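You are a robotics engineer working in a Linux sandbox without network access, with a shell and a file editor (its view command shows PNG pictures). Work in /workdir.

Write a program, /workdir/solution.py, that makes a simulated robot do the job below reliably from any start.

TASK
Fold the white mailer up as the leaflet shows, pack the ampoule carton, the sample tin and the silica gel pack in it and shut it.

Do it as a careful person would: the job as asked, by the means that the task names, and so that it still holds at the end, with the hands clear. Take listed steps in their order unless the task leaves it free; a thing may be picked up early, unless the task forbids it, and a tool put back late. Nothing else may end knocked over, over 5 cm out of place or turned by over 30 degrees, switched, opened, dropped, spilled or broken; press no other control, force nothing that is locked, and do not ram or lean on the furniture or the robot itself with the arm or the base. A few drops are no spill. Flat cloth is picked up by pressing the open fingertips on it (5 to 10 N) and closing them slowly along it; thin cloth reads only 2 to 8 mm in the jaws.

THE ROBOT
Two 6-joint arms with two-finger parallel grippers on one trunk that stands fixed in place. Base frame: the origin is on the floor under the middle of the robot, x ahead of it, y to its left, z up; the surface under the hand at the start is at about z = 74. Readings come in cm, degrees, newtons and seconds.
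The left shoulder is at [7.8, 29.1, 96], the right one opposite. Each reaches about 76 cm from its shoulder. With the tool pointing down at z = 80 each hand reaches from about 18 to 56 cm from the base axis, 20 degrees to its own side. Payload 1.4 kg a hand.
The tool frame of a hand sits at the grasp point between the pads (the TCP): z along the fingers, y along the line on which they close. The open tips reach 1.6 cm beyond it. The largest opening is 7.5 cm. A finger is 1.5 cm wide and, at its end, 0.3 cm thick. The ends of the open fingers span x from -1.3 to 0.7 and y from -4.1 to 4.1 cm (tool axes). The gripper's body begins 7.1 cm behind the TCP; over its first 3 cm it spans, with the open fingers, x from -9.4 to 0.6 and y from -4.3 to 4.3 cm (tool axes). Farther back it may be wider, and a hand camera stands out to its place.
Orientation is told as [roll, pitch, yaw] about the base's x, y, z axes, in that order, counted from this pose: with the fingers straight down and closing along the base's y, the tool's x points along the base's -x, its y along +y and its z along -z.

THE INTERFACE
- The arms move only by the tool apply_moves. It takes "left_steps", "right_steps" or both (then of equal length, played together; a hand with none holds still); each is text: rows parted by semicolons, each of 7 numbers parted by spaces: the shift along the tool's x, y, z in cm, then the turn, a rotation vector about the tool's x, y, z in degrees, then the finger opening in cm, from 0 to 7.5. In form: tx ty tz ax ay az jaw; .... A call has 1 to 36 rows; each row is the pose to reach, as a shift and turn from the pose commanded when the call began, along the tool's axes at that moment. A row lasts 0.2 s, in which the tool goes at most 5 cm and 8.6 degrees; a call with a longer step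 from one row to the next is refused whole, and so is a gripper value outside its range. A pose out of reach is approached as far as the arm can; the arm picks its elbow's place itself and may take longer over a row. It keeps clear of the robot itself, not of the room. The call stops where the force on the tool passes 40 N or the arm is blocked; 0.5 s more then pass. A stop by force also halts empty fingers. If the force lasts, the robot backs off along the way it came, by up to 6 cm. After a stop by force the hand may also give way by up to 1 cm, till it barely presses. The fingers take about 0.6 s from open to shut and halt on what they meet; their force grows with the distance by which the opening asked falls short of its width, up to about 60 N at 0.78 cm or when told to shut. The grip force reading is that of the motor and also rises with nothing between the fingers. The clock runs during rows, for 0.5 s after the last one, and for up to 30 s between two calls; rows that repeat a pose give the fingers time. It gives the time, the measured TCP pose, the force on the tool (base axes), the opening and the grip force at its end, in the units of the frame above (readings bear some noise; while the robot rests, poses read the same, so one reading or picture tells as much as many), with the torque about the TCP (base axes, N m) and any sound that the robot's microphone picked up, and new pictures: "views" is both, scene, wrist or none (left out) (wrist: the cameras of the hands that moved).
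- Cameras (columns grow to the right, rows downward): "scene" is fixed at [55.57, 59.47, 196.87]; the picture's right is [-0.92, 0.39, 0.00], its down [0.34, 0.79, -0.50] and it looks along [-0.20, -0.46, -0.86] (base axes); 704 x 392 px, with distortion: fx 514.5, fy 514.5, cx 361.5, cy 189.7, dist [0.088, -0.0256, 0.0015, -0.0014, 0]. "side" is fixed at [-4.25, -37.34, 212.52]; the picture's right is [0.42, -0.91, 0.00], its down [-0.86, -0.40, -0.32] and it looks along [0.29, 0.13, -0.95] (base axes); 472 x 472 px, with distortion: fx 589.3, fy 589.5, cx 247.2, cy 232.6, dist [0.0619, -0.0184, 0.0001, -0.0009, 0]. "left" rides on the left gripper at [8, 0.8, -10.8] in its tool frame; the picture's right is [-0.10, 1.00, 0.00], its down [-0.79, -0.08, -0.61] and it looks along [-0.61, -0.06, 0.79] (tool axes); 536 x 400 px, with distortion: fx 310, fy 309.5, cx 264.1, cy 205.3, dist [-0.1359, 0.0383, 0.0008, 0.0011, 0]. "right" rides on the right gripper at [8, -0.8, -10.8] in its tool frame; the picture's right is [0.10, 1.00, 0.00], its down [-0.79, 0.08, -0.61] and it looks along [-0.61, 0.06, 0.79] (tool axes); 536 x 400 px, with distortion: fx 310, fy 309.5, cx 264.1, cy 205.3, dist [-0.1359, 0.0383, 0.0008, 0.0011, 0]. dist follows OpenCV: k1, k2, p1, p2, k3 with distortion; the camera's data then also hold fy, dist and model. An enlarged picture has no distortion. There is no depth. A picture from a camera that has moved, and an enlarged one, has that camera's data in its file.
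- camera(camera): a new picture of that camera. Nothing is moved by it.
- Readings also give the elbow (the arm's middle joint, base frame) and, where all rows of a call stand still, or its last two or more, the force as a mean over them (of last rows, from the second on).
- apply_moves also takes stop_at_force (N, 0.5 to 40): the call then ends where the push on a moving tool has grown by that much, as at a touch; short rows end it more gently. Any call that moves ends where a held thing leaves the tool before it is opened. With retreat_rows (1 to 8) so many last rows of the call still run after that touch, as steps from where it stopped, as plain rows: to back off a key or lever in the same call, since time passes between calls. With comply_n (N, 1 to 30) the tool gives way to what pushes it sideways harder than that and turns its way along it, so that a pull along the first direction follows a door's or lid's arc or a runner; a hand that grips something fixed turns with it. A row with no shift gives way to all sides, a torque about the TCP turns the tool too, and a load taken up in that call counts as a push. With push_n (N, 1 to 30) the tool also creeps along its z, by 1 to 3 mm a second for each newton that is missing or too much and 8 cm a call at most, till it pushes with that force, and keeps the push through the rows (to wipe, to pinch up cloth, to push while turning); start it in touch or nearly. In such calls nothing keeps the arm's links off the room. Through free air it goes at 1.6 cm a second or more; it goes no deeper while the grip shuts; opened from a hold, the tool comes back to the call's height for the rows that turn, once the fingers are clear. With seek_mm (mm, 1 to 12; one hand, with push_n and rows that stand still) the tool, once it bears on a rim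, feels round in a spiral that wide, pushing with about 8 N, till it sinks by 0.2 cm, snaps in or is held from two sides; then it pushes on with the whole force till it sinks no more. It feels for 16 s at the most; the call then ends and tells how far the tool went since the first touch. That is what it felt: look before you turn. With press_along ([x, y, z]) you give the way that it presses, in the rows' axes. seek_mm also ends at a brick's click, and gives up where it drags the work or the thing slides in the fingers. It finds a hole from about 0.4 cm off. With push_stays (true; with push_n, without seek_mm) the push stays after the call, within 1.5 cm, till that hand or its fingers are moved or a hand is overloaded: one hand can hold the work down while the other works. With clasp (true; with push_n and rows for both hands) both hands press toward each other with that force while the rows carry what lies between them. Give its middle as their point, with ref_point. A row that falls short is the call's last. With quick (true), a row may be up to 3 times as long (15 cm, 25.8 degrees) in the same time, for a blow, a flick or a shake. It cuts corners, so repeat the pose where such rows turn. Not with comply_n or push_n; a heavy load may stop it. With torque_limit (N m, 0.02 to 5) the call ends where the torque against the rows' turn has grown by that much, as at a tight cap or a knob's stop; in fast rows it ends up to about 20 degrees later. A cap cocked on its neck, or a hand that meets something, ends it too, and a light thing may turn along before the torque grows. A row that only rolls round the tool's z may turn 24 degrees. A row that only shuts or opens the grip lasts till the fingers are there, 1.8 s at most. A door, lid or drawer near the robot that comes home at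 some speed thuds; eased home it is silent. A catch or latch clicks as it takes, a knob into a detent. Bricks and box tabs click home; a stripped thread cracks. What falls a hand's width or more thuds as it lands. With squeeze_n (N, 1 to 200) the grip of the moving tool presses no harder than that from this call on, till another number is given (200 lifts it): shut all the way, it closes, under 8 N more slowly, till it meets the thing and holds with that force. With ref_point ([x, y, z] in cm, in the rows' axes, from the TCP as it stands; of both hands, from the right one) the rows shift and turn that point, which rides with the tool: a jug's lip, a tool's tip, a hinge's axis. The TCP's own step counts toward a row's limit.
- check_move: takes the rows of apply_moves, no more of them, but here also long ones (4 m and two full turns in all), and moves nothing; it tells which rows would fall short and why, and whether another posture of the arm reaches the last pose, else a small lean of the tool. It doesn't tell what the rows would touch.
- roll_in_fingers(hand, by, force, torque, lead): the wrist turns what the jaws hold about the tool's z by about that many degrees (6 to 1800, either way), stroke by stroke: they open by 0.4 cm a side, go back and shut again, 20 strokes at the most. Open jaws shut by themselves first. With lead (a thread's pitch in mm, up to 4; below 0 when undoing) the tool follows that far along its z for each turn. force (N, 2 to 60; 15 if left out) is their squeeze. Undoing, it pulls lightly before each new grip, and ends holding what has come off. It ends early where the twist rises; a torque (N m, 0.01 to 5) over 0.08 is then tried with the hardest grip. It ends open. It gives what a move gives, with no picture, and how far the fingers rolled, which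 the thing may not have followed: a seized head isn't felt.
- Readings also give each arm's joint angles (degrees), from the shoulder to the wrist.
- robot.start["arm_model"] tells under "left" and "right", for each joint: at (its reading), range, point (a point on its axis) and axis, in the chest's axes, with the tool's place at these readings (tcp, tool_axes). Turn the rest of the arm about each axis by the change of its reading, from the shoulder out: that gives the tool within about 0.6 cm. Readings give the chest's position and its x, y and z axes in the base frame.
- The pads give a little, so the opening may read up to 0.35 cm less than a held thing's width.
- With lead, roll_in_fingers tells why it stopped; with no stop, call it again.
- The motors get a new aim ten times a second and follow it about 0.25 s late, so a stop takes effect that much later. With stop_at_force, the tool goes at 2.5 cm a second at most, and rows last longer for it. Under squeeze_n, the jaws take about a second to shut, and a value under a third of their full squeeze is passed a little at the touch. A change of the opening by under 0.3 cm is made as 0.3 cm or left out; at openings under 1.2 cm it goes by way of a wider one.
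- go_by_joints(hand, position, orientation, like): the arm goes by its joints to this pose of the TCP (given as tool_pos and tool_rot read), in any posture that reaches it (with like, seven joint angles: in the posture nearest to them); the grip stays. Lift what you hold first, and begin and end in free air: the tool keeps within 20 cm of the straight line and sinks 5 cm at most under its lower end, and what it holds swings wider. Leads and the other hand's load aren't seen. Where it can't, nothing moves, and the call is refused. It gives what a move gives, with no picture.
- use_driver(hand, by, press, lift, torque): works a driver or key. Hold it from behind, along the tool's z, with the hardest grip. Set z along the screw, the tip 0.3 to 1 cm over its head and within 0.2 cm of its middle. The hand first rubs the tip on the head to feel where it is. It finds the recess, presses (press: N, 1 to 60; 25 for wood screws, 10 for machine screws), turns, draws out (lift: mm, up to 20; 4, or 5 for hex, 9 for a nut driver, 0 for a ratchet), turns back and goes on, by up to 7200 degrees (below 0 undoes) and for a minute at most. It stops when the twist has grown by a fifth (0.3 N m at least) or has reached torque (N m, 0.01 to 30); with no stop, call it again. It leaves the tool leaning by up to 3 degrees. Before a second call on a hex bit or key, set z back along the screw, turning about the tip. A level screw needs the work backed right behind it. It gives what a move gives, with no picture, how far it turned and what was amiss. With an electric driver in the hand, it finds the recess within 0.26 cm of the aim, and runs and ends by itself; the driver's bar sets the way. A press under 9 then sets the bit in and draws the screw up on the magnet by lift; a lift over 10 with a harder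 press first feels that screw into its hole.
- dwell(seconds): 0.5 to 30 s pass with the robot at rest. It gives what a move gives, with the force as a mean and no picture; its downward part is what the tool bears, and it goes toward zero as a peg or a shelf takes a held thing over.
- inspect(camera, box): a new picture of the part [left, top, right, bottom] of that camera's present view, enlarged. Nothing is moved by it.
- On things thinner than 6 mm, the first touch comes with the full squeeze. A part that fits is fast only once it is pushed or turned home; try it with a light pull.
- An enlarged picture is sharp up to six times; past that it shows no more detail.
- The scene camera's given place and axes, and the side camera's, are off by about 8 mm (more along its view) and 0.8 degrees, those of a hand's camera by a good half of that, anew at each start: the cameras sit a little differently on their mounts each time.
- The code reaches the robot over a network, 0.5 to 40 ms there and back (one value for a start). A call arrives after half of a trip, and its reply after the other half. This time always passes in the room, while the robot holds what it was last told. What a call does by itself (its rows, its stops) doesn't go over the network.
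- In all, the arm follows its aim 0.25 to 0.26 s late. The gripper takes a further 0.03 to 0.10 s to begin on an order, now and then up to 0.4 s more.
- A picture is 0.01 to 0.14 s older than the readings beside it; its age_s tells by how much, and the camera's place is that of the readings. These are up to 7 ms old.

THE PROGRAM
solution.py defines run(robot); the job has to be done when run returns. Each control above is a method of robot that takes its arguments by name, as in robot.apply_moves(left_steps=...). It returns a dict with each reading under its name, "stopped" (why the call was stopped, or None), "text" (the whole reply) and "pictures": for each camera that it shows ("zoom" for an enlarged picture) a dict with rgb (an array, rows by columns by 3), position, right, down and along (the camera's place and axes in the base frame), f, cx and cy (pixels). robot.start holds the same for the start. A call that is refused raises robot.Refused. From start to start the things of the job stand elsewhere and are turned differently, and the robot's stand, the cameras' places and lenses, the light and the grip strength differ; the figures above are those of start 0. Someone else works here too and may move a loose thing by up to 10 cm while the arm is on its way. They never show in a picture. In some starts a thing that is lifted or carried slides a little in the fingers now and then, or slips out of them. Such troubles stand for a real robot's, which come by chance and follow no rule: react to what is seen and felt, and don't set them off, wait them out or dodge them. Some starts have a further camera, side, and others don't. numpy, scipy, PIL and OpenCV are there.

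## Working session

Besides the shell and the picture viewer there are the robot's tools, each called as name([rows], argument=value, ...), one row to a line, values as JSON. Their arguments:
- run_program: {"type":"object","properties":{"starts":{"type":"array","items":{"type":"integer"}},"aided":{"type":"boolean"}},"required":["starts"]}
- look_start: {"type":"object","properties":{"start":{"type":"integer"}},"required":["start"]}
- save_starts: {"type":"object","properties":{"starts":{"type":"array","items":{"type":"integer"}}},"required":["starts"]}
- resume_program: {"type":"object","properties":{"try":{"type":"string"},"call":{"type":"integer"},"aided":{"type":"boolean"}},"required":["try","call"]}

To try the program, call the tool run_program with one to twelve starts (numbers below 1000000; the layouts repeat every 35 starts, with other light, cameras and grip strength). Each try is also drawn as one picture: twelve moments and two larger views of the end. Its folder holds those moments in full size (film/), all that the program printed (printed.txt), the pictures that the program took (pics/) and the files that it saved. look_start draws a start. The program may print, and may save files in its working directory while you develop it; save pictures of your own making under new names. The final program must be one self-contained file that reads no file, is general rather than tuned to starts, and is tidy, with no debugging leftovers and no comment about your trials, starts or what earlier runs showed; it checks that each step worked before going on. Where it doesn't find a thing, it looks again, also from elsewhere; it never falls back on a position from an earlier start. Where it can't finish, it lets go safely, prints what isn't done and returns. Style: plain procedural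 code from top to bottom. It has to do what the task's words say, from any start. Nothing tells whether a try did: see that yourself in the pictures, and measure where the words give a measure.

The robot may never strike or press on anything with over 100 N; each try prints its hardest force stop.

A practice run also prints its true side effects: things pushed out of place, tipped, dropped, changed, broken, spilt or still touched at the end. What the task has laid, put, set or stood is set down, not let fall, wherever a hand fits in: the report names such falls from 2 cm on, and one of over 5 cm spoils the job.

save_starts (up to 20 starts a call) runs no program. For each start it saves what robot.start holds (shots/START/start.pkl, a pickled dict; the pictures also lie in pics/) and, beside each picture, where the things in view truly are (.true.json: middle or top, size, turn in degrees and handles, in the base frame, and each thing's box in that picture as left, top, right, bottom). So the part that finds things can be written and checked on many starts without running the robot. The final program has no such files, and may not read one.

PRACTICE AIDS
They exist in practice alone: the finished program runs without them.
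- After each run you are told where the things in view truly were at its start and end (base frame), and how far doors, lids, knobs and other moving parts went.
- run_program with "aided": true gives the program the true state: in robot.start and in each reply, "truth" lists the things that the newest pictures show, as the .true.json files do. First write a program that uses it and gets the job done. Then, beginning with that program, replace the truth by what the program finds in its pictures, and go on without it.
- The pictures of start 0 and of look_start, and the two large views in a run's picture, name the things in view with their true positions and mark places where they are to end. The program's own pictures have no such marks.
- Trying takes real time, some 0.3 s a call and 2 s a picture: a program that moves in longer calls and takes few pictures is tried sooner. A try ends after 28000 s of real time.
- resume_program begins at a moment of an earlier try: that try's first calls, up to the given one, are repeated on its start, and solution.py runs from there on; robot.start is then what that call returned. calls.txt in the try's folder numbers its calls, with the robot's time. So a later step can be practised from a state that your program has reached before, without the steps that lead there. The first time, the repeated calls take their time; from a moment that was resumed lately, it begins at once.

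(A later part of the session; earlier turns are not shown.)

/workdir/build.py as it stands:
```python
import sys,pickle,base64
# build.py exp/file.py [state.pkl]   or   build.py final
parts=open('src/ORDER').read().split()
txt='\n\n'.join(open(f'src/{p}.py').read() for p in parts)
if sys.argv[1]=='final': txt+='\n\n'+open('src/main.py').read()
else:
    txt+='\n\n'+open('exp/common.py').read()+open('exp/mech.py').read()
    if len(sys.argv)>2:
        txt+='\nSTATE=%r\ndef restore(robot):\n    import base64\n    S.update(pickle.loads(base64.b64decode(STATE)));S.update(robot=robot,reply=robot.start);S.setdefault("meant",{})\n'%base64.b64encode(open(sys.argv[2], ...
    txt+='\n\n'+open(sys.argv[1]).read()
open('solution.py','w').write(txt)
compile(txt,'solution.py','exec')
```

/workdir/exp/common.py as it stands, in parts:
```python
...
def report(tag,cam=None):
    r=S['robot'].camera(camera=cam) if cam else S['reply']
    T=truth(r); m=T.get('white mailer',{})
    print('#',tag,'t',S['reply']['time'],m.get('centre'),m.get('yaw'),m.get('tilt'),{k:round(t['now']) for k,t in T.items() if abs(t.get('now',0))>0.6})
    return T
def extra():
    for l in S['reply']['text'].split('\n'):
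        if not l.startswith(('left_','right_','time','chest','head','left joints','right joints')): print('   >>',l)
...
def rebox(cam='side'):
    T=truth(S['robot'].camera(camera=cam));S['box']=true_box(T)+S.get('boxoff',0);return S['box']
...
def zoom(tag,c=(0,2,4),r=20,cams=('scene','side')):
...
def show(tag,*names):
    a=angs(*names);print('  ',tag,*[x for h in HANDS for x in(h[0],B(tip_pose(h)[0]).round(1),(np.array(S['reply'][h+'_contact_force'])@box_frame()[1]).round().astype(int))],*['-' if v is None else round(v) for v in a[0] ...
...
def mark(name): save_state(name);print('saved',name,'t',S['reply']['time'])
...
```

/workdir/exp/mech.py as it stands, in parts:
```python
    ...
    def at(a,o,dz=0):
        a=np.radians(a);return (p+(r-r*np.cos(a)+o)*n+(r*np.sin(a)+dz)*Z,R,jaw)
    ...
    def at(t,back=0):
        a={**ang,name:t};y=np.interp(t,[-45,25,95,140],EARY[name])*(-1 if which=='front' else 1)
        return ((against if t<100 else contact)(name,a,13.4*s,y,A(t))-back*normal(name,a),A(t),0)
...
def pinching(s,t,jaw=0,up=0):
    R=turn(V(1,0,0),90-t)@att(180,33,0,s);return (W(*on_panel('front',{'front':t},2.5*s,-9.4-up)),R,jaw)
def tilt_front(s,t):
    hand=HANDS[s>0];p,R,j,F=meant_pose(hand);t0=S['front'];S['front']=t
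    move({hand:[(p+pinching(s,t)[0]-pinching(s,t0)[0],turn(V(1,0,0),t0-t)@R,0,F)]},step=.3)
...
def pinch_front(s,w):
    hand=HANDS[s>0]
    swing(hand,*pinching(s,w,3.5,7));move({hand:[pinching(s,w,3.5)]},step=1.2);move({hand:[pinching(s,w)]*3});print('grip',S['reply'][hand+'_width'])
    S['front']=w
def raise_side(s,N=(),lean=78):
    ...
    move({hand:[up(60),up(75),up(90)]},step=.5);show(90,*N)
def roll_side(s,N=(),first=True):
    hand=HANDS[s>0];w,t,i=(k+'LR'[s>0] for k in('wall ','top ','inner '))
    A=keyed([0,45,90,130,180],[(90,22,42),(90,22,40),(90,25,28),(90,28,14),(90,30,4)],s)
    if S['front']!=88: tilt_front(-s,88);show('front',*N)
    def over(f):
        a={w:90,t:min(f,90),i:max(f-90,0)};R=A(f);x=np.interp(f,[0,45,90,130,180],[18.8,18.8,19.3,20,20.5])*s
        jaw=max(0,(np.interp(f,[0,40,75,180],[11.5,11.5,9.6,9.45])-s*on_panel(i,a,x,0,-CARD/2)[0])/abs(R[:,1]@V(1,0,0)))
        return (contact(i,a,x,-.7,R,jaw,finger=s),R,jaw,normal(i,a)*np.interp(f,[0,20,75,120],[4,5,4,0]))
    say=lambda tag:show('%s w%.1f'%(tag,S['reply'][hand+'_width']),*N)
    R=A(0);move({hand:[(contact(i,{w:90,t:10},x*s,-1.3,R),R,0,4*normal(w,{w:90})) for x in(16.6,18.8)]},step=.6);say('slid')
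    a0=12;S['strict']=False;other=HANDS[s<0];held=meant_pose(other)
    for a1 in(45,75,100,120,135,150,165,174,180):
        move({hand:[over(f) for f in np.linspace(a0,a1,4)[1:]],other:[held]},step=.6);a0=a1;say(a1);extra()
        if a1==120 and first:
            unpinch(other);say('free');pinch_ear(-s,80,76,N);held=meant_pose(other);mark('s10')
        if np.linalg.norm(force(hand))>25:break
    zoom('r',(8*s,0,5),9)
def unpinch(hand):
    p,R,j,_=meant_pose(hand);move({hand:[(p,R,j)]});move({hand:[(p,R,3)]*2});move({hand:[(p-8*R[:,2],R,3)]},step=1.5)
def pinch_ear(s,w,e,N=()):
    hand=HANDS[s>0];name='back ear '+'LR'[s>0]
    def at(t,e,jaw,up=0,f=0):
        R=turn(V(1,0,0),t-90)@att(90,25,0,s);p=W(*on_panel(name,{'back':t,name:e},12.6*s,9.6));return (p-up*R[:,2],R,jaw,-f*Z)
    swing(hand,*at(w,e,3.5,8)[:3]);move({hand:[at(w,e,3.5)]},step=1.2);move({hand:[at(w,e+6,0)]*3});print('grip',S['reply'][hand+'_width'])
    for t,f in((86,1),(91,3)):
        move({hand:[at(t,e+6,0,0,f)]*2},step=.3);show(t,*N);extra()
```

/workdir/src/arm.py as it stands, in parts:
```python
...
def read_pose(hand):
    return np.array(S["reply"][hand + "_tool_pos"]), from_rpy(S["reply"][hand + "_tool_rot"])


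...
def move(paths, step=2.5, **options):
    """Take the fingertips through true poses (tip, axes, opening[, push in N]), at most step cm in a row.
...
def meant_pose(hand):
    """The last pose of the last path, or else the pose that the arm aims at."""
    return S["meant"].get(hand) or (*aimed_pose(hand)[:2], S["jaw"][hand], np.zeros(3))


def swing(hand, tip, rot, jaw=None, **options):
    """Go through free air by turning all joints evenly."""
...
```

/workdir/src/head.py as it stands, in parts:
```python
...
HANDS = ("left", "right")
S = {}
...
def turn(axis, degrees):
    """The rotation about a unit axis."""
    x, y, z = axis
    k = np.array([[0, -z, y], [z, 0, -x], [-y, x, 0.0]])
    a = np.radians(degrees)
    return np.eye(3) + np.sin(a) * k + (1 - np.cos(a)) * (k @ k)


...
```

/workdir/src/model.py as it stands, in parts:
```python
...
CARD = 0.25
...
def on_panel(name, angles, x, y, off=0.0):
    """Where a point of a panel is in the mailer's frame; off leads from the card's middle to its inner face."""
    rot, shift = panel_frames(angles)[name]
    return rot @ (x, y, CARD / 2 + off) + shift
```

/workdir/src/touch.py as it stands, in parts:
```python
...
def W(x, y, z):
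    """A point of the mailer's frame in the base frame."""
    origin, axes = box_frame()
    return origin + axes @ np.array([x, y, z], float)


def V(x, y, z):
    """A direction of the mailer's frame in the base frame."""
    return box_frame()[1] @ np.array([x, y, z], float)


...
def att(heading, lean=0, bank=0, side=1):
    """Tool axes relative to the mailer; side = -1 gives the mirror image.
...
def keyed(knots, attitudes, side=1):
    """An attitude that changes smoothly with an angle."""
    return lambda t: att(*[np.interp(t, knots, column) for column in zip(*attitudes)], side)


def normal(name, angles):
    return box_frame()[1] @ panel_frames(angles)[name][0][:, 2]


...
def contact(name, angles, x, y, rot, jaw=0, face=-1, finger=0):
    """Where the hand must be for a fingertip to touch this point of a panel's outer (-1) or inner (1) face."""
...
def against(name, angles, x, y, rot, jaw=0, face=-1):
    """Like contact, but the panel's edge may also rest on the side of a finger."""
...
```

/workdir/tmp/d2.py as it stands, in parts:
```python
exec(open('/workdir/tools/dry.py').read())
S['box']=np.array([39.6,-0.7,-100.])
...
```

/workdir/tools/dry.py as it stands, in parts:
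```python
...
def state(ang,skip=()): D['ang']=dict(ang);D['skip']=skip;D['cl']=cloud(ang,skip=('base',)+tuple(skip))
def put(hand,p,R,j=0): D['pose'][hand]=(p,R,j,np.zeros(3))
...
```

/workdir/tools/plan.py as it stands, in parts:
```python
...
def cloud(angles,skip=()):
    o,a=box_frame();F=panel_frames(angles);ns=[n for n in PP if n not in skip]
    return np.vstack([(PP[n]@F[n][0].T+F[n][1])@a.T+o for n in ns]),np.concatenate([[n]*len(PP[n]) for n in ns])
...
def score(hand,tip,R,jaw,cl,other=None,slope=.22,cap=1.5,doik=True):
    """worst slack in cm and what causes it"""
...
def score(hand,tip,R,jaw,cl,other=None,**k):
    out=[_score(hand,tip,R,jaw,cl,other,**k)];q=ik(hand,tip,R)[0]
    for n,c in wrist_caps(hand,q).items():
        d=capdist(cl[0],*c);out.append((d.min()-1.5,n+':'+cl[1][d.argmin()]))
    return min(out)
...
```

resume_program(try="runs/076_start5", call=224, aided=true)

```text
start 5: the program ran to its end; ended at 419 s after 16 calls; force stops 0; side effects: none; picture: runs/077_start5/film.png
truly, at the start (base frame, cm): white mailer middle [35.9, -1.4, 74.1], turned -77.0 degrees; ampoule carton middle [27.2, 26.9, 74.8], turned 8.0 degrees; white mailer inside top [36.3, -1.3, 74.3], turned -77.0 degrees; sample tin middle [35.2, 38.1, 74.8], turned -43.0 degrees; silica gel pack middle [27.6, -31.3, 74.8], turned 17.0 degrees; white mailer left inner wall middle [31.5, 17.9, 74.1], turned to 0.0 degrees (shut 90.0, open 0.0); white mailer left wall top middle [32.3, 14.4, 74.1], turned to 0.0 degrees (shut 90.0, open 0.0); white mailer front wall middle [27.0, -3.4, 74.1], turned to 0.0 degrees (shut 90.0, open 0.0); white mailer left back ear middle [42.1, 12.0, 74.1], turned to 0.0 degrees (shut 90.0, open 0.0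); white mailer right front ear middle [29.7, -14.7, 74.1], turned to -0.0 degrees (shut 90.0, open 0.0); white mailer left outer wall middle [33.1, 10.9, 74.1], turned to -0.0 degrees (shut 90.0, open 0.0); white mailer left front ear middle [24.5, 8.0, 74.1], turned to -0.0 degrees (shut 90.0, open 0.0); white mailer right outer wall middle [38.7, -13.6, 74.1], turned to -0.0 degrees (shut 90.0, open 0.0); white mailer left lid wing middle [51.3, 13.0, 74.1], turned to 0.0 degrees (shut 90.0, open 0.0); white mailer right wall top middle [39.5, -17.1, 74.1], turned to 0.0 degrees (shut 90.0, open 0.0); white mailer back wall middle [44.8, 0.7, 74.1], turned to -0.0 degrees (shut 90.0, open 0.0)
truly, at the end (base frame, cm): white mailer middle [39.6, 0.3, 74.1], turned -99.0 degrees; ampoule carton middle [27.2, 26.9, 74.8], turned 8.0 degrees; white mailer inside top [40.0, 0.2, 74.3], turned -99.0 degrees; sample tin middle [35.2, 38.1, 74.8], turned -43.0 degrees; silica gel pack middle [27.6, -31.3, 74.8], turned 17.0 degrees; white mailer right outer wall middle [38.1, -8.9, 77.4], turned to 89.6 degrees (shut 90.0, open 0.0); white mailer right inner wall middle [38.2, -8.2, 77.6], turned to 99.9 degrees (shut 90.0, open 0.0); white mailer right front ear middle [34.8, -8.1, 77.4], turned to 89.5 degrees (shut 90.0, open 0.0); white mailer right wall top middle [38.1, -8.6, 80.7], turned to 79.3 degrees (shut 90.0, open 0.0); white mailer right back ear middle [41.5, -9.1, 77.3], turned to 89.5 degrees (shut 90.0, open 0.0); white mailer left back ear middle [44.6, 9.3, 77.3], turned to 75.3 degrees (shut 90.0, open 0.0); white mailer left lid wing middle [49.9, 9.1, 85.9], turned to 25.7 degrees (shut 90.0, open 0.0); white mailer left front ear middle [37.7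, 10.2, 77.4], turned to 79.9 degrees (shut 90.0, open 0.0); white mailer front wall middle [33.6, 1.3, 77.4], turned to 87.4 degrees (shut 90.0, open 0.0); white mailer lid middle [49.0, -1.2, 85.3], turned to -34.9 degrees (shut 90.0, open 0.0); white mailer back wall middle [45.5, -0.7, 77.4], turned to 88.2 degrees (shut 90.0, open 0.0)
truly, parts that move: white mailer left inner wall turns from 90 (shut) to 0 (open) degrees: 0 at the start, 0 to 0 on the way, 0 at the end; white mailer left wall top turns from 90 (shut) to 0 (open) degrees: 0 at the start, 0 to 0 on the way, 0 at the end; white mailer front wall turns from 90 (shut) to 0 (open) degrees: 0 at the start, 0 to 87.4 on the way, 87.4 at the end; white mailer left back ear turns from 90 (shut) to 0 (open) degrees: 0 at the start, 0 to 89.7 on the way, 75.3 at the end; white mailer right front ear turns from 90 (shut) to 0 (open) degrees: -0 at the start, -0 to 89.6 on the way, 89.5 at the end; white mailer left outer wall turns from 90 (shut) to 0 (open) degrees: -0 at the start, -0 to 0.1 on the way, 0.1 at the end; white mailer left front ear turns from 90 (shut) to 0 (open) degrees: -0 at the start, -0 to 80.3 on the way, 79.9 at the end; white mailer right outer wall turns from 90 (shut) to 0 (open) degrees: -0 at the start, -0 to 90.1 on the way, 89.6 at the end
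   F5 w0.93 f8 l [-7.   1.   9.5] [ 0 -2  0] r [ 8.8 -0.3  1.3] [ 2 -2 10] 90 75 105 90 90 87 88 | 39.7 0.6 -99.0 
   F10 w0.93 f8 l [-7.   1.   9.5] [ 0 -2  0] r [ 8.8 -0.4  1.1] [ 0 -1 11] 90 75 105 90 90 87 88 | 39.7 0.6 -99.0 1
   F15 w0.93 f8 l [-7.   1.   9.5] [-1 -2  0] r [ 8.8 -0.5  0.8] [ 0 -1 11] 90 76 104 90 90 87 88 | 39.7 0.6 -99.0 1
   open w3.01 f0 l [-7.   1.   9.5] [ 0 -2  0] r [ 9.1 -0.7  0.8] [-1  0 -2] 90 75 104 90 90 87 88 | 39.7 0.7 -99.0 
   shut w0.90 f26 l [-7.   1.   9.5] [0 0 0] r [ 8.9 -0.4  2.5] [-1  0 -2] 90 76 104 90 90 87 88 | 39.6 0.3 -99.0 
   j0.95 w0.84 f44 l [-7.   1.   9.5] [0 0 0] r [ 9.3 -0.8  1.4] [ 3 -3 12] 90 76 104 90 90 86 88 | 39.5 0.0 -99.0 
   open w2.98 f0 l [-7.   1.   9.5] [ 1 -1 -1] r [ 9.  -0.6  1.4] [-2  1  0] 90 75 104 90 90 86 88 | 39.5 -0.1 -99.0 
   shut w0.93 f9 l [-7.   1.   9.5] [ 0 -1 -1] r [ 9.  -0.4  2.5] [-1  0 -1] 90 75 105 90 90 86 88 | 39.6 0.3 -99.0 
   j0.80 w0.93 f9 l [-7.   1.   9.5] [ 0 -1  0] r [ 8.9 -0.5  1.5] [ 1 -2 12] 90 79 101 90 90 86 88 | 39.6 0.3 -99.0 
   open w3.04 f0 l [-7.   1.   9.5] [ 0 -1  1] r [ 8.9 -0.5  1.4] [-1  0 -2] 90 78 101 90 90 86 88 | 39.6 0.3 -99.0 
   shut w0.90 f20 l [-7.   1.   9.5] [0 0 0] r [ 9.  -0.5  2.4] [ 0  0 -1] 90 79 101 90 90 86 88 | 39.6 0.3 -99.0 
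   j0.65 w0.90 f21 l [-7.   1.   9.5] [ 1  0 -1] r [ 9.1 -0.5  1.9] [ 2 -7 25] 90 80 100 90 90 87 88 | 39.6 0.3 -99.0 
   >> heard: click, click
   open w3.04 f0 l [-7.   1.   9.5] [0 0 0] r [ 9.2 -0.4  1.7] [ 0 -1  1] 90 79 100 90 90 87 88 | 39.6 0.3 -99.0
```

```bash
cd /workdir
python3 - <<'E'
s=open('exp/mech.py').read()
a=s.index('def roll_side');b=s.index('def unpinch(')
new='''def heard(): return S['reply']['text'].count('click')
def roll_side(s,N=(),first=True):
    hand=HANDS[s>0];other=HANDS[s<0];w,t,i=(k+'LR'[s>0] for k in('wall ','top ','inner '))
    A=keyed([0,45,90,130,180],[(90,22,42),(90,22,40),(90,25,28),(90,28,14),(90,30,2)],s)
    if S['front']!=88: tilt_front(-s,88);show('front',*N)
    def over(f):
        a={w:90,t:min(f,80),i:max(f-80,0)};R=A(f);x=np.interp(f,[0,45,90,120,155],[18.8,18.8,19.3,19.85,22])*s
        jaw=max(0,(np.interp(f,[0,40,75,180],[11.5,11.5,9.6,9.45])-s*on_panel(i,a,x,0,-CARD/2)[0])/abs(R[:,1]@V(1,0,0)))
        return (contact(i,a,x,-.7,R,jaw,finger=s),R,jaw,normal(i,a)*np.interp(f,[0,20,75,120],[4,5,4,0]))
    def say(tag):show('%s w%.2f f%.0f'%(tag,S['reply'][hand+'_width'],S['reply'][hand+'_finger_force']),*N);extra()
    R=A(0);move({hand:[(contact(i,{w:90,t:10},x*s,-1.3,R),R,0,4*normal(w,{w:90})) for x in(16.6,18.8)]},step=.6)
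    S['strict']=False
    move({hand:[over(f) for f in np.linspace(12,75,7)[1:]]},step=.6);say(75)
    move({hand:[over(f) for f in np.linspace(75,120,6)[1:]]},step=.6);say(120)
    if first: unpinch(other);pinch_ear(-s,80,76,N);unpinch(other);say('nudged')
    move({hand:[over(f) for f in np.linspace(120,160,6)[1:]]},step=.6);say(160)
    if not first: unpinch(other)
    R=att(90,30,0,s);at=lambda x,z,j,f=0:(W(x*s,-.7,z),R,j,-f*Z)
    move({hand:[at(8.6,1.4,2.6)]},step=.4);move({hand:[at(8.6,1.4,.8)]*2});say('shut')
    for k in range(4):
        move({hand:[at(8.95,1.5 if k else 1.1,.8,10)]*2},step=.3);say('drag')
        if heard():break
        p=meant_pose(hand)[0];move({hand:[(p,R,2.4)]*2});move({hand:[at(8.95,2.6,2.4)]},step=.6);say('up');move({hand:[at(8.95,2.6,.8)]*2})
    p=meant_pose(hand)[0];move({hand:[(p,R,3)]*2});move({hand:[(p+7.5*Z,R,3)]},step=1.5);say('out');S['strict']=True
'''
s=s[:a]+new+s[b:]
open('exp/mech.py','w').write(s)
E
cat > exp/h7.py <<'E'
@guarded
def run():
    N=('left outer wall','left wall top','left inner wall','left front ear','left back ear','front wall','back wall')
    for h in HANDS:S['aim'][h]=read_pose(h);S['jaw'][h]=S['reply'][h+'_width']
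    S['meant']={};rebox()
    swing('left',W(-22,0,12),att(90,10,-30),0);p,R,j,_=meant_pose('right');move({'right':[(p+8*Z,R,j)]},step=1.5)
    pinch_front(1,87);rebox();mark('s12')
    raise_side(-1,N,0);mark('s13')
    roll_side(-1,N,False);mark('s14');report('done','side');zoom('done',(0,0,4),16)
E
python3 build.py exp/h7.py runs/073_start5/s11.pkl; tail -1 runs/077_start5/calls.txt
```

```text
240 419.0 s apply_moves
```

resume_program(try="runs/077_start5", call=240, aided=true)

```text
start 5: the program ran to its end; ended at 467 s after 36 calls; force stops 0; side effects: none; picture: runs/078_start5/film.png
truly, at the start (base frame, cm): white mailer middle [35.9, -1.4, 74.1], turned -77.0 degrees; ampoule carton middle [27.2, 26.9, 74.8], turned 8.0 degrees; white mailer inside top [36.3, -1.3, 74.3], turned -77.0 degrees; sample tin middle [35.2, 38.1, 74.8], turned -43.0 degrees; silica gel pack middle [27.6, -31.3, 74.8], turned 17.0 degrees; white mailer left inner wall middle [31.5, 17.9, 74.1], turned to 0.0 degrees (shut 90.0, open 0.0); white mailer left wall top middle [32.3, 14.4, 74.1], turned to 0.0 degrees (shut 90.0, open 0.0); white mailer front wall middle [27.0, -3.4, 74.1], turned to 0.0 degrees (shut 90.0, open 0.0); white mailer left back ear middle [42.1, 12.0, 74.1], turned to 0.0 degrees (shut 90.0, open 0.0); white mailer right front ear middle [29.7, -14.7, 74.1], turned to -0.0 degrees (shut 90.0, open 0.0); white mailer left outer wall middle [33.1, 10.9, 74.1], turned to -0.0 degrees (shut 90.0, open 0.0); white mailer left front ear middle [24.5, 8.0, 74.1], turned to -0.0 degrees (shut 90.0, open 0.0); white mailer right outer wall middle [38.7, -13.6, 74.1], turned to -0.0 degrees (shut 90.0, open 0.0); white mailer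 left lid wing middle [51.3, 13.0, 74.1], turned to 0.0 degrees (shut 90.0, open 0.0); white mailer right wall top middle [39.5, -17.1, 74.1], turned to 0.0 degrees (shut 90.0, open 0.0); white mailer back wall middle [44.8, 0.7, 74.1], turned to -0.0 degrees (shut 90.0, open 0.0)
truly, at the end (base frame, cm): white mailer middle [39.3, -0.8, 74.1], turned -99.0 degrees; ampoule carton middle [27.2, 26.9, 74.8], turned 8.0 degrees; white mailer inside top [39.6, -0.9, 74.3], turned -99.0 degrees; sample tin middle [35.2, 38.1, 74.8], turned -43.0 degrees; silica gel pack middle [27.6, -31.3, 74.8], turned 17.0 degrees; white mailer left wall top middle [40.6, 8.1, 80.7], turned to 81.8 degrees (shut 90.0, open 0.0); white mailer left front ear middle [37.3, 8.6, 77.3], turned to 89.5 degrees (shut 90.0, open 0.0); white mailer left inner wall middle [40.5, 7.7, 77.5], turned to 97.5 degrees (shut 90.0, open 0.0); white mailer left outer wall middle [40.6, 8.4, 77.4], turned to 89.6 degrees (shut 90.0, open 0.0); white mailer right wall top middle [37.9, -9.7, 80.7], turned to 79.1 degrees (shut 90.0, open 0.0); white mailer left back ear middle [43.9, 7.6, 77.3], turned to 89.5 degrees (shut 90.0, open 0.0); white mailer right inner wall middle [38.0, -9.3, 77.6], turned to 100.1 degrees (shut 90.0, open 0.0); white mailer front wall middle [33.4, 0.1, 77.4], turned to 89.3 degrees (shut 90.0, open 0.0); white mailer right outer wall middle [37.9, -10.0, 77.4], turned to 89.7 degrees (shut 90.0, open 0.0); white mailer left lid wing middle [49.3, 8.2, 85.9], turned to 25.7 degrees (shut 90.0, open 0.0); white mailer right back ear middle [41.2, -10.2, 77.3], turned to 89.5 degrees (shut 90.0, open 0.0)
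truly, parts that move: white mailer left inner wall turns from 90 (shut) to 0 (open) degrees: 0 at the start, -0.5 to 108.4 on the way, 97.5 at the end; white mailer left wall top turns from 90 (shut) to 0 (open) degrees: 0 at the start, 0 to 99.4 on the way, 81.8 at the end; white mailer front wall turns from 90 (shut) to 0 (open) degrees: 0 at the start, 0 to 89.3 on the way, 89.3 at the end; white mailer left back ear turns from 90 (shut) to 0 (open) degrees: 0 at the start, 0 to 90 on the way, 89.5 at the end; white mailer right front ear turns from 90 (shut) to 0 (open) degrees: -0 at the start, -0 to 89.6 on the way, 89.5 at the end; white mailer left outer wall turns from 90 (shut) to 0 (open) degrees: -0 at the start, -0 to 90.4 on the way, 89.6 at the end; white mailer left front ear turns from 90 (shut) to 0 (open) degrees: -0 at the start, -0 to 90 on the way, 89.5 at the end; white mailer right outer wall turns from 90 (shut) to 0 (open) degrees: -0 at the start, -0 to 90.1 on the way, 89.7 at the end
grip 0.22
saved s12 t 429.8
   under l [-21.9  -3.3   1.6] [-3  1 -1] r [ 2.8 -6.2  5.8] [ 1  0 -1] 4 2 1 80 - 88 88 | 39.1 -0.1 -99.0 1
[-0.3  -0.5  -0.02]
   down l [-22.3  -3.    2.2] [-2  1 -2] r [ 2.5 -6.   3.5] [ 1 -1 15] 8 5 5 80 - 88 88 | 39.1 -0.1 -99.0 
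   arc l [-17.9  -2.7   5. ] [-3  2 -2] r [ 2.6 -6.   3.5] [ 2 -1 16] 22 20 12 80 76 88 - | 39.1 -0.1 -99.0 
   26 l [-14.5  -2.    2.2] [-9  2  2] r [ 2.6 -6.   3.5] [ 5 -1 19] 29 21 10 81 77 88 - | 39.1 -0.2 -100.0 
   45 l [-13.1  -2.1   4. ] [-2  1 -1] r [ 2.6 -6.   3.5] [ 4 -1 19] 50 8 2 86 84 88 - | 39.1 -0.2 -100.0 
   90 l [-9.6 -2.3  5.5] [-4  2  1] r [ 2.6 -6.   3.5] [ 4  0 18] 90 5 0 90 90 89 - | 39.1 -0.2 -100.0 
saved s13 t 447.0
   front l [-9.6 -2.3  5.5] [-4  1  0] r [ 2.6 -6.   3.5] [ 4 -3 18] 90 5 0 90 90 89 - | 39.1 -0.2 -100.0 
   75 w4.09 f0 l [-7.8 -1.3  6.6] [-1  1  2] r [ 2.6 -5.9  3.5] [ 3 -1 19] 90 66 12 90 90 89 - | 39.1 -0.2 -100.0 
   120 w4.03 f1 l [-7.5 -0.9  4.9] [-2 -3  2] r [ 2.6 -5.9  3.5] [ 3 -1 18] 90 99 13 90 90 89 - | 39.1 -0.2 -100.0 
   160 w2.82 f1 l [-7.9 -0.5  1.8] [-1 -1  2] r [ 2.6 -5.9  3.5] [ 3 -1 20] 90 99 59 90 90 89 - | 39.1 -0.2 -100.0 
   shut w0.87 f45 l [-8.1 -0.2  1.8] [-1 -2  2] r [ 6.3 -5.7 10.2] [-1  0 -1] 90 72 108 90 90 89 88 | 39.4 -1.2 -99.0 1
   drag w0.93 f9 l [-8.3 -0.3  1.3] [ 2 -1 12] r [ 6.3 -5.7 10.2] [ 0  0 -1] 90 81 99 90 90 89 89 | 39.3 -1.1 -99.0 1
   >> heard: click, click
   out w3.04 f0 l [-8.9 -0.8  8.4] [-1  0 -2] r [ 6.3 -5.7 10.2] [-1  0  0] 90 82 98 90 90 89 - | 39.3 -0.8 -99.0 
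saved s14 t 467.0
# done t 467.0 [39.3, -0.8, 74.1] -99.0 0 {'left wall top': 82, 'left front ear': 90, 'left inner wall': 98, 'left outer wall': 90, 'right wall top': 79, 'left back ear': 90, 'right front ear': 90, 'right inner wall': 100, 'front wall': 89, 'right outer wall': 90, 'left lid wing': 26}
```

View /workdir/runs/078_start5/z_done.png

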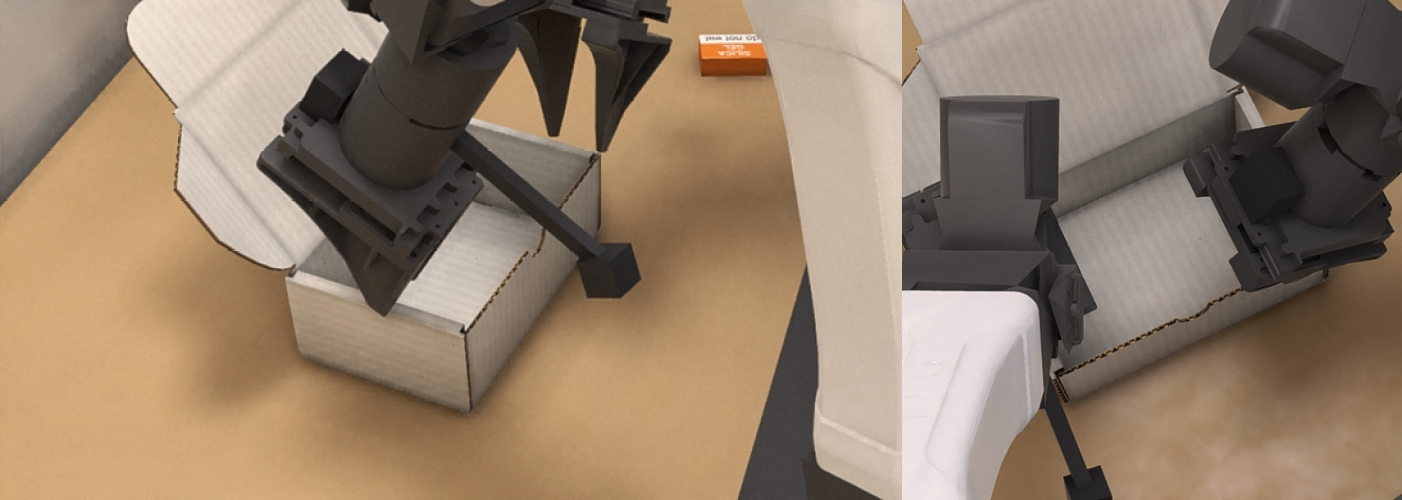

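```bash
cd /workdir; tail -1 runs/078_start5/calls.txt; cp exp/mech.py exp/mech_078.py; ls start0/pics tmp | head -80
```

```text
276 467.2 s inspect
start0/pics:
000_left.json
000_left.png
000_right.json
000_right.png
000_scene.json
000_scene.png
000_side.json
000_side.png

tmp:
a.png
a.txt
b.png
c.py
d1.py
d2.py
e1.py
e2.py
k.py
k2.py
m.png
o.py
o1.txt
o2.py
o2.txt
p1.py
p2.py
r1.py
w1.py
```

```bash
cd /workdir
cat >> exp/mech.py <<'E'
def stand_lid(l0=-35,N=()):
    R=att(0,-50,0);at=lambda l:(against('lid',{'back':89,'lid':l},6,18.5,R),R,0)
    p=at(l0-10)[0];swing('right',p+V(12,0,3),R,0)
    move({'right':[(p+V(6,0,0),R,0),(p,R,0)]},step=1.5)
    move({'right':[at(l) for l in np.linspace(l0,16,6)]},step=.8);show('stood',*N)
    move({'right':[at(-12)]},step=1);show('rest',*N)
    move({'right':[(at(-12)[0]+V(10,0,0),R,0)]})
def crease_tuck(l=0,N=(),upto=95):
    def at(t,jaw,out=0,l=l):
        R=turn(V(1,0,0),t+l-1)@att(0,-58,0);return (W(*on_panel('tuck',{'back':89,'lid':l,'tuck':t},5.3,26.6))-out*R[:,2],R,jaw)
    move({'right':[at(0,5,12),at(0,5,5)]});move({'right':[at(0,5)]},step=1.5);move({'right':[at(0,0)]*3});print('grip',S['reply']['right_width'])
    move({'right':[at(t,0) for t in np.linspace(0,upto,10)[1:]]},step=1);show('creased',*N)
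    move({'right':[at(t,0) for t in np.linspace(upto,50,4)[1:]]},step=1)
    move({'right':[at(50,3)]*2});move({'right':[at(50,3,7)]},step=1.5);show('out',*N)
def fold_wing(s,l=0,w0=0,N=()):
    hand=HANDS[s>0];name='wing '+'LR'[s>0];R=turn(V(1,0,0),l-1)@att(0,-52,0,s)
    def at(w,back=0):
        a={'back':89,'lid':l+np.interp(w,[0,20,80],[0,6,0]),name:w};v=np.interp(w,[60,130],[4.6,3.8])
        jaw=max(0,v*np.sin(np.radians(w))+np.interp(w,[0,60,100,125],[0,1.8,1.8,.7])) if w>0 else 0
        if w<=90:p=against(name,a,(8.21+v)*s,19.2,R)+R[:,1]*s*jaw/2
        else:p=contact(name,a,(8.21+v)*s,19.2,R,jaw,finger=-s)
        return (p+back*s*R[:,1],R,jaw)
    p=at(0,1.5)[0];swing(hand,p+V(6*s,0,2),R,0);move({hand:[(p,R,0)]},step=1.5)
    move({hand:[at(w) for w in np.linspace(0,90,7)]},step=.8);show(90,*N)
    move({hand:[at(w) for w in (105,120,135,150)]},step=.6);show(150,*N)
    p=at(162)[0]
    for j in(1.2,.6):
        move({hand:[(p,R,j)]*2});show('w%.2f f%.0f'%(S['reply'][hand+'_width'],S['reply'][hand+'_finger_force']),*N);extra()
    move({hand:[(p,R,2.5)]*2});move({hand:[at(w) for w in(135,115,95,80)]},step=1)
    p,R,j,_=meant_pose(hand);move({hand:[(p+V(6*s,0,2),R,j)]});show('out',*N)
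def brace():
    R=att(85,4,-52);p=contact('back',{'back':89},-3,10.6,R)
    swing('left',p+V(-14,2.5,3),R,0);move({'left':[(p+V(-8,2,0),R,0),(p+V(0,1.2,0),R,0)]},step=1.5);move({'left':[(p,R,0)]},step=.4)
def shut_lid(l0=0,t0=50,N=()):
    R=att(180,15,-28)
    def at(l,t,v,back=0):
        a={'back':89,'lid':l,'tuck':t};return (contact('tuck',a,2,23.84+v,R)-back*normal('tuck',a),R,0)
    p=at(l0,t0,4,1.5)[0];swing('right',p+V(3,0,5),R,0);move({'right':[(p,R,0)]},step=1.5)
    for L in([(l0,t0,4),(10,75,4),(20,85,4)],[(30,88,4),(42,92,4)],[(48,103,3.8),(53,113,3.6)],[(60,112,3.4),(67,108,3.2)]):
        move({'right':[at(*k) for k in L]},step=.5);show(L[-1][:2],*N);extra()
    p=at(67,108,3.2,2)[0];move({'right':[(p,R,0),(p+6*Z,R,0)]},step=1);show('off',*N)
    R=att(180,15,0);at=lambda l,f=0:(contact('lid',{'back':89,'lid':l},2,22.3,R),R,0,-f*Z)
    move({'right':[(at(55)[0]+Z,R,0)]})
    for l,f in((75,2),(85,4),(91,4),(93,6)):
        move({'right':[at(l,f)]},step=.4);show(l,*N);extra()
    move({'right':[at(85),at(70),(at(70)[0]+5*Z,R,0)]},step=1);show('shut',*N)
E
cat > tmp/d3.py <<'E'
exec(open('/workdir/tools/dry.py').read())
S['box']=np.array([float(sys.argv[1]),0,float(sys.argv[2])]);S['reply'].update(left_finger_force=0,right_finger_force=0)
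ang={'front':89,'back':89,'lid':-35,'wing L':26,**{k+' '+s:90 for k in('front ear','back ear','wall','top','inner') for s in'LR'}}
put('left',*pinching(-1,89));put('right',W(22,0,12),att(90,10,20))
for l in(-35,16):
    state({**ang,'lid':l},('lid','wing R'));stand_lid()
print('holder',score('left',*pinching(-1,89),cloud({**ang,'lid':16},skip=('front','base'))))
ang['lid']=0
state(ang,('tuck',));crease_tuck();ang['tuck']=47
state(ang,('wing R',));fold_wing(1);ang['wing R']=90
put('right',*pinching(1,89));put('left',W(-22,0,12),att(90,10,-20))
state(ang,('wing L',));fold_wing(-1);ang['wing L']=90
put('right',W(22,0,12),att(90,10,20));state(ang);brace();state(ang,('lid','tuck','wing R','wing L'));shut_lid()
E
sed -i '1a import sys' tmp/d3.py; python3 tmp/d3.py 39.3 -99; echo; python3 tmp/d3.py 35 -90
```

```text
stand_lid 851 r /2 1:-1.2(ik)
stand_lid 852 r /6 0:-1.2(ik) 1:-1.3(ik) 2:-1.4(ik) 3:-1.5(ik) 4:-1.7(ik) 5:-1.8(ik)
stand_lid 853 r /1 0:-1.7(ik)
stand_lid 854 r /1 0:-1.1(ik)
stand_lid 851 r /2 1:-1.2(ik)
stand_lid 852 r /6 0:-1.2(ik) 1:-1.3(ik) 2:-1.4(ik) 3:-1.5(ik) 4:-1.7(ik) 5:-1.8(ik)
stand_lid 853 r /1 0:-1.7(ik)
stand_lid 854 r /1 0:-1.1(ik)
holder (np.float64(-3.2300594012492585), 'j5:tuck')
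crease_tuck 858 r /2 1:-0.8(ik)
crease_tuck 858 r /1 0:-2.1(ik)
crease_tuck 858 r /3 0:-2.1(ik) 1:-2.1(ik) 2:-2.1(ik)
grip 0
crease_tuck 859 r /9 0:-2.1(ik) 1:-1.9(ik) 2:-1.5(ik) 3:-1.0(ik) 4:-0.4(ik) 5:0.2(g-1:wing R) 6:-0.2(g-1:wing R) 7:-1.6(ik) 8:-2.7(ik)
crease_tuck 860 r /3 0:-1.9(ik) 1:-0.2(g-1:wing R) 2:-0.2(ik)
crease_tuck 861 r /2 0:-0.2(ik) 1:-0.2(ik)
crease_tuck 861 r /1 0:-0.1(ik)
fold_wing 871 r /7 4:-0.1(ik) 5:-0.5(ik) 6:-1.0(ik)
fold_wing 872 r /4 0:-1.4(ik) 1:-1.7(ik) 2:-1.9(ik) 3:-2.1(ik)
fold_wing 875 r /2 0:-2.2(ik) 1:-2.2(ik)
fold_wing 875 r /2 0:-2.4(g1:lid) 1:-2.4(g1:lid)
fold_wing 876 r /2 0:-2.2(ik) 1:-2.2(ik)
fold_wing 876 r /4 0:-2.0(ik) 1:-1.6(ik) 2:-1.4(ik) 3:-0.7(ik)
fold_wing 877 r /1 0:-0.3(ik)
fold_wing 870 l /1 0:-18.2(ik)
fold_wing 871 l /7 0:-18.1(ik) 1:-18.5(ik) 2:-18.5(ik) 3:-18.4(ik) 4:-18.3(ik) 5:-18.1(ik) 6:-17.9(ik)
fold_wing 872 l /4 0:-17.7(ik) 1:-17.5(ik) 2:-17.3(ik) 3:-17.0(ik)
fold_wing 875 l /2 0:-16.8(ik) 1:-16.8(ik)
fold_wing 875 l /2 0:-16.8(ik) 1:-16.8(ik)
fold_wing 876 l /2 0:-16.8(ik) 1:-16.8(ik)
fold_wing 876 l /4 0:-17.3(ik) 1:-17.6(ik) 2:-17.8(ik) 3:-18.0(ik)
fold_wing 877 l /1 0:-18.8(ik)
brace 880 l /2 0:0.2(ik) 1:-0.8(body:wing L)
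brace 880 l /1 0:-1.9(body:lid)
shut_lid 885 r /1 0:-27.8(ik)
shut_lid 887 r /3 0:-27.7(ik) 1:-27.4(ik) 2:-26.8(ik)
shut_lid 887 r /2 0:-26.4(ik) 1:-26.1(ik)
shut_lid 887 r /2 0:-25.8(ik) 1:-25.6(ik)
shut_lid 887 r /2 0:-25.5(ik) 1:-25.4(ik)
shut_lid 888 r /2 0:-25.4(ik) 1:-26.1(ik)
shut_lid 890 r /1 0:-28.8(ik)
shut_lid 892 r /1 0:-28.6(ik)
shut_lid 892 r /1 0:-27.9(ik)
shut_lid 892 r /1 0:-27.6(ik)
shut_lid 892 r /1 0:-27.6(ik)
shut_lid 893 r /3 0:-27.7(ik) 1:-28.1(ik) 2:-29.0(ik)

stand_lid 852 r /6 2:0.3(ik) 3:0.2(ik) 4:0.1(ik) 5:-0.1(ik)
stand_lid 853 r /1 0:0.0(ik)
stand_lid 852 r /6 2:0.3(ik) 3:0.2(ik) 4:0.1(ik) 5:-0.1(ik)
stand_lid 853 r /1 0:0.0(ik)
holder (np.float64(-1.7074373034280335), 'j5:tuck')
crease_tuck 858 r /1 0:-0.4(ik)
crease_tuck 858 r /3 0:-0.4(ik) 1:-0.4(ik) 2:-0.4(ik)
grip 0
crease_tuck 859 r /9 0:-0.4(ik) 1:-0.3(ik) 2:-0.0(ik) 3:0.3(ik) 5:0.2(g-1:wing R) 6:-0.2(g-1:wing R) 7:-1.6(ik) 8:-2.7(ik)
crease_tuck 860 r /3 0:-1.9(ik) 1:-0.2(g-1:wing R)
fold_wing 872 r /4 1:0.2(ik) 2:-0.7(g1:lid) 3:-0.9(g1:lid)
fold_wing 875 r /2 0:-1.5(g1:lid) 1:-1.5(g1:lid)
fold_wing 875 r /2 0:-2.4(g1:lid) 1:-2.4(g1:lid)
fold_wing 876 r /2 0:-0.6(ik) 1:-0.6(ik)
fold_wing 876 r /4 0:-0.7(g1:lid)
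fold_wing 870 l /1 0:-20.6(ik)
fold_wing 871 l /7 0:-22.6(ik) 1:-23.5(ik) 2:-23.6(ik) 3:-23.4(ik) 4:-23.1(ik) 5:-22.8(ik) 6:-22.4(ik)
fold_wing 872 l /4 0:-22.0(ik) 1:-21.7(ik) 2:-21.2(ik) 3:-20.3(ik)
fold_wing 875 l /2 0:-19.6(ik) 1:-19.6(ik)
fold_wing 875 l /2 0:-19.6(ik) 1:-19.6(ik)
fold_wing 876 l /2 0:-19.6(ik) 1:-19.6(ik)
fold_wing 876 l /4 0:-21.2(ik) 1:-21.8(ik) 2:-22.3(ik) 3:-22.6(ik)
fold_wing 877 l /1 0:-24.1(ik)
brace 880 l /2 1:-0.8(body:wing L)
brace 880 l /1 0:-1.9(body:lid)
shut_lid 885 r /1 0:-26.2(ik)
shut_lid 887 r /3 0:-26.0(ik) 1:-25.7(ik) 2:-25.0(ik)
shut_lid 887 r /2 0:-24.4(ik) 1:-24.1(ik)
shut_lid 887 r /2 0:-23.7(ik) 1:-23.5(ik)
shut_lid 887 r /2 0:-23.4(ik) 1:-23.2(ik)
shut_lid 888 r /2 0:-23.2(ik) 1:-23.9(ik)
shut_lid 890 r /1 0:-26.9(ik)
shut_lid 892 r /1 0:-26.7(ik)
shut_lid 892 r /1 0:-25.9(ik)
shut_lid 892 r /1 0:-25.6(ik)
shut_lid 892 r /1 0:-25.5(ik)
shut_lid 893 r /3 0:-25.7(ik) 1:-26.2(ik) 2:-27.1(ik)
```

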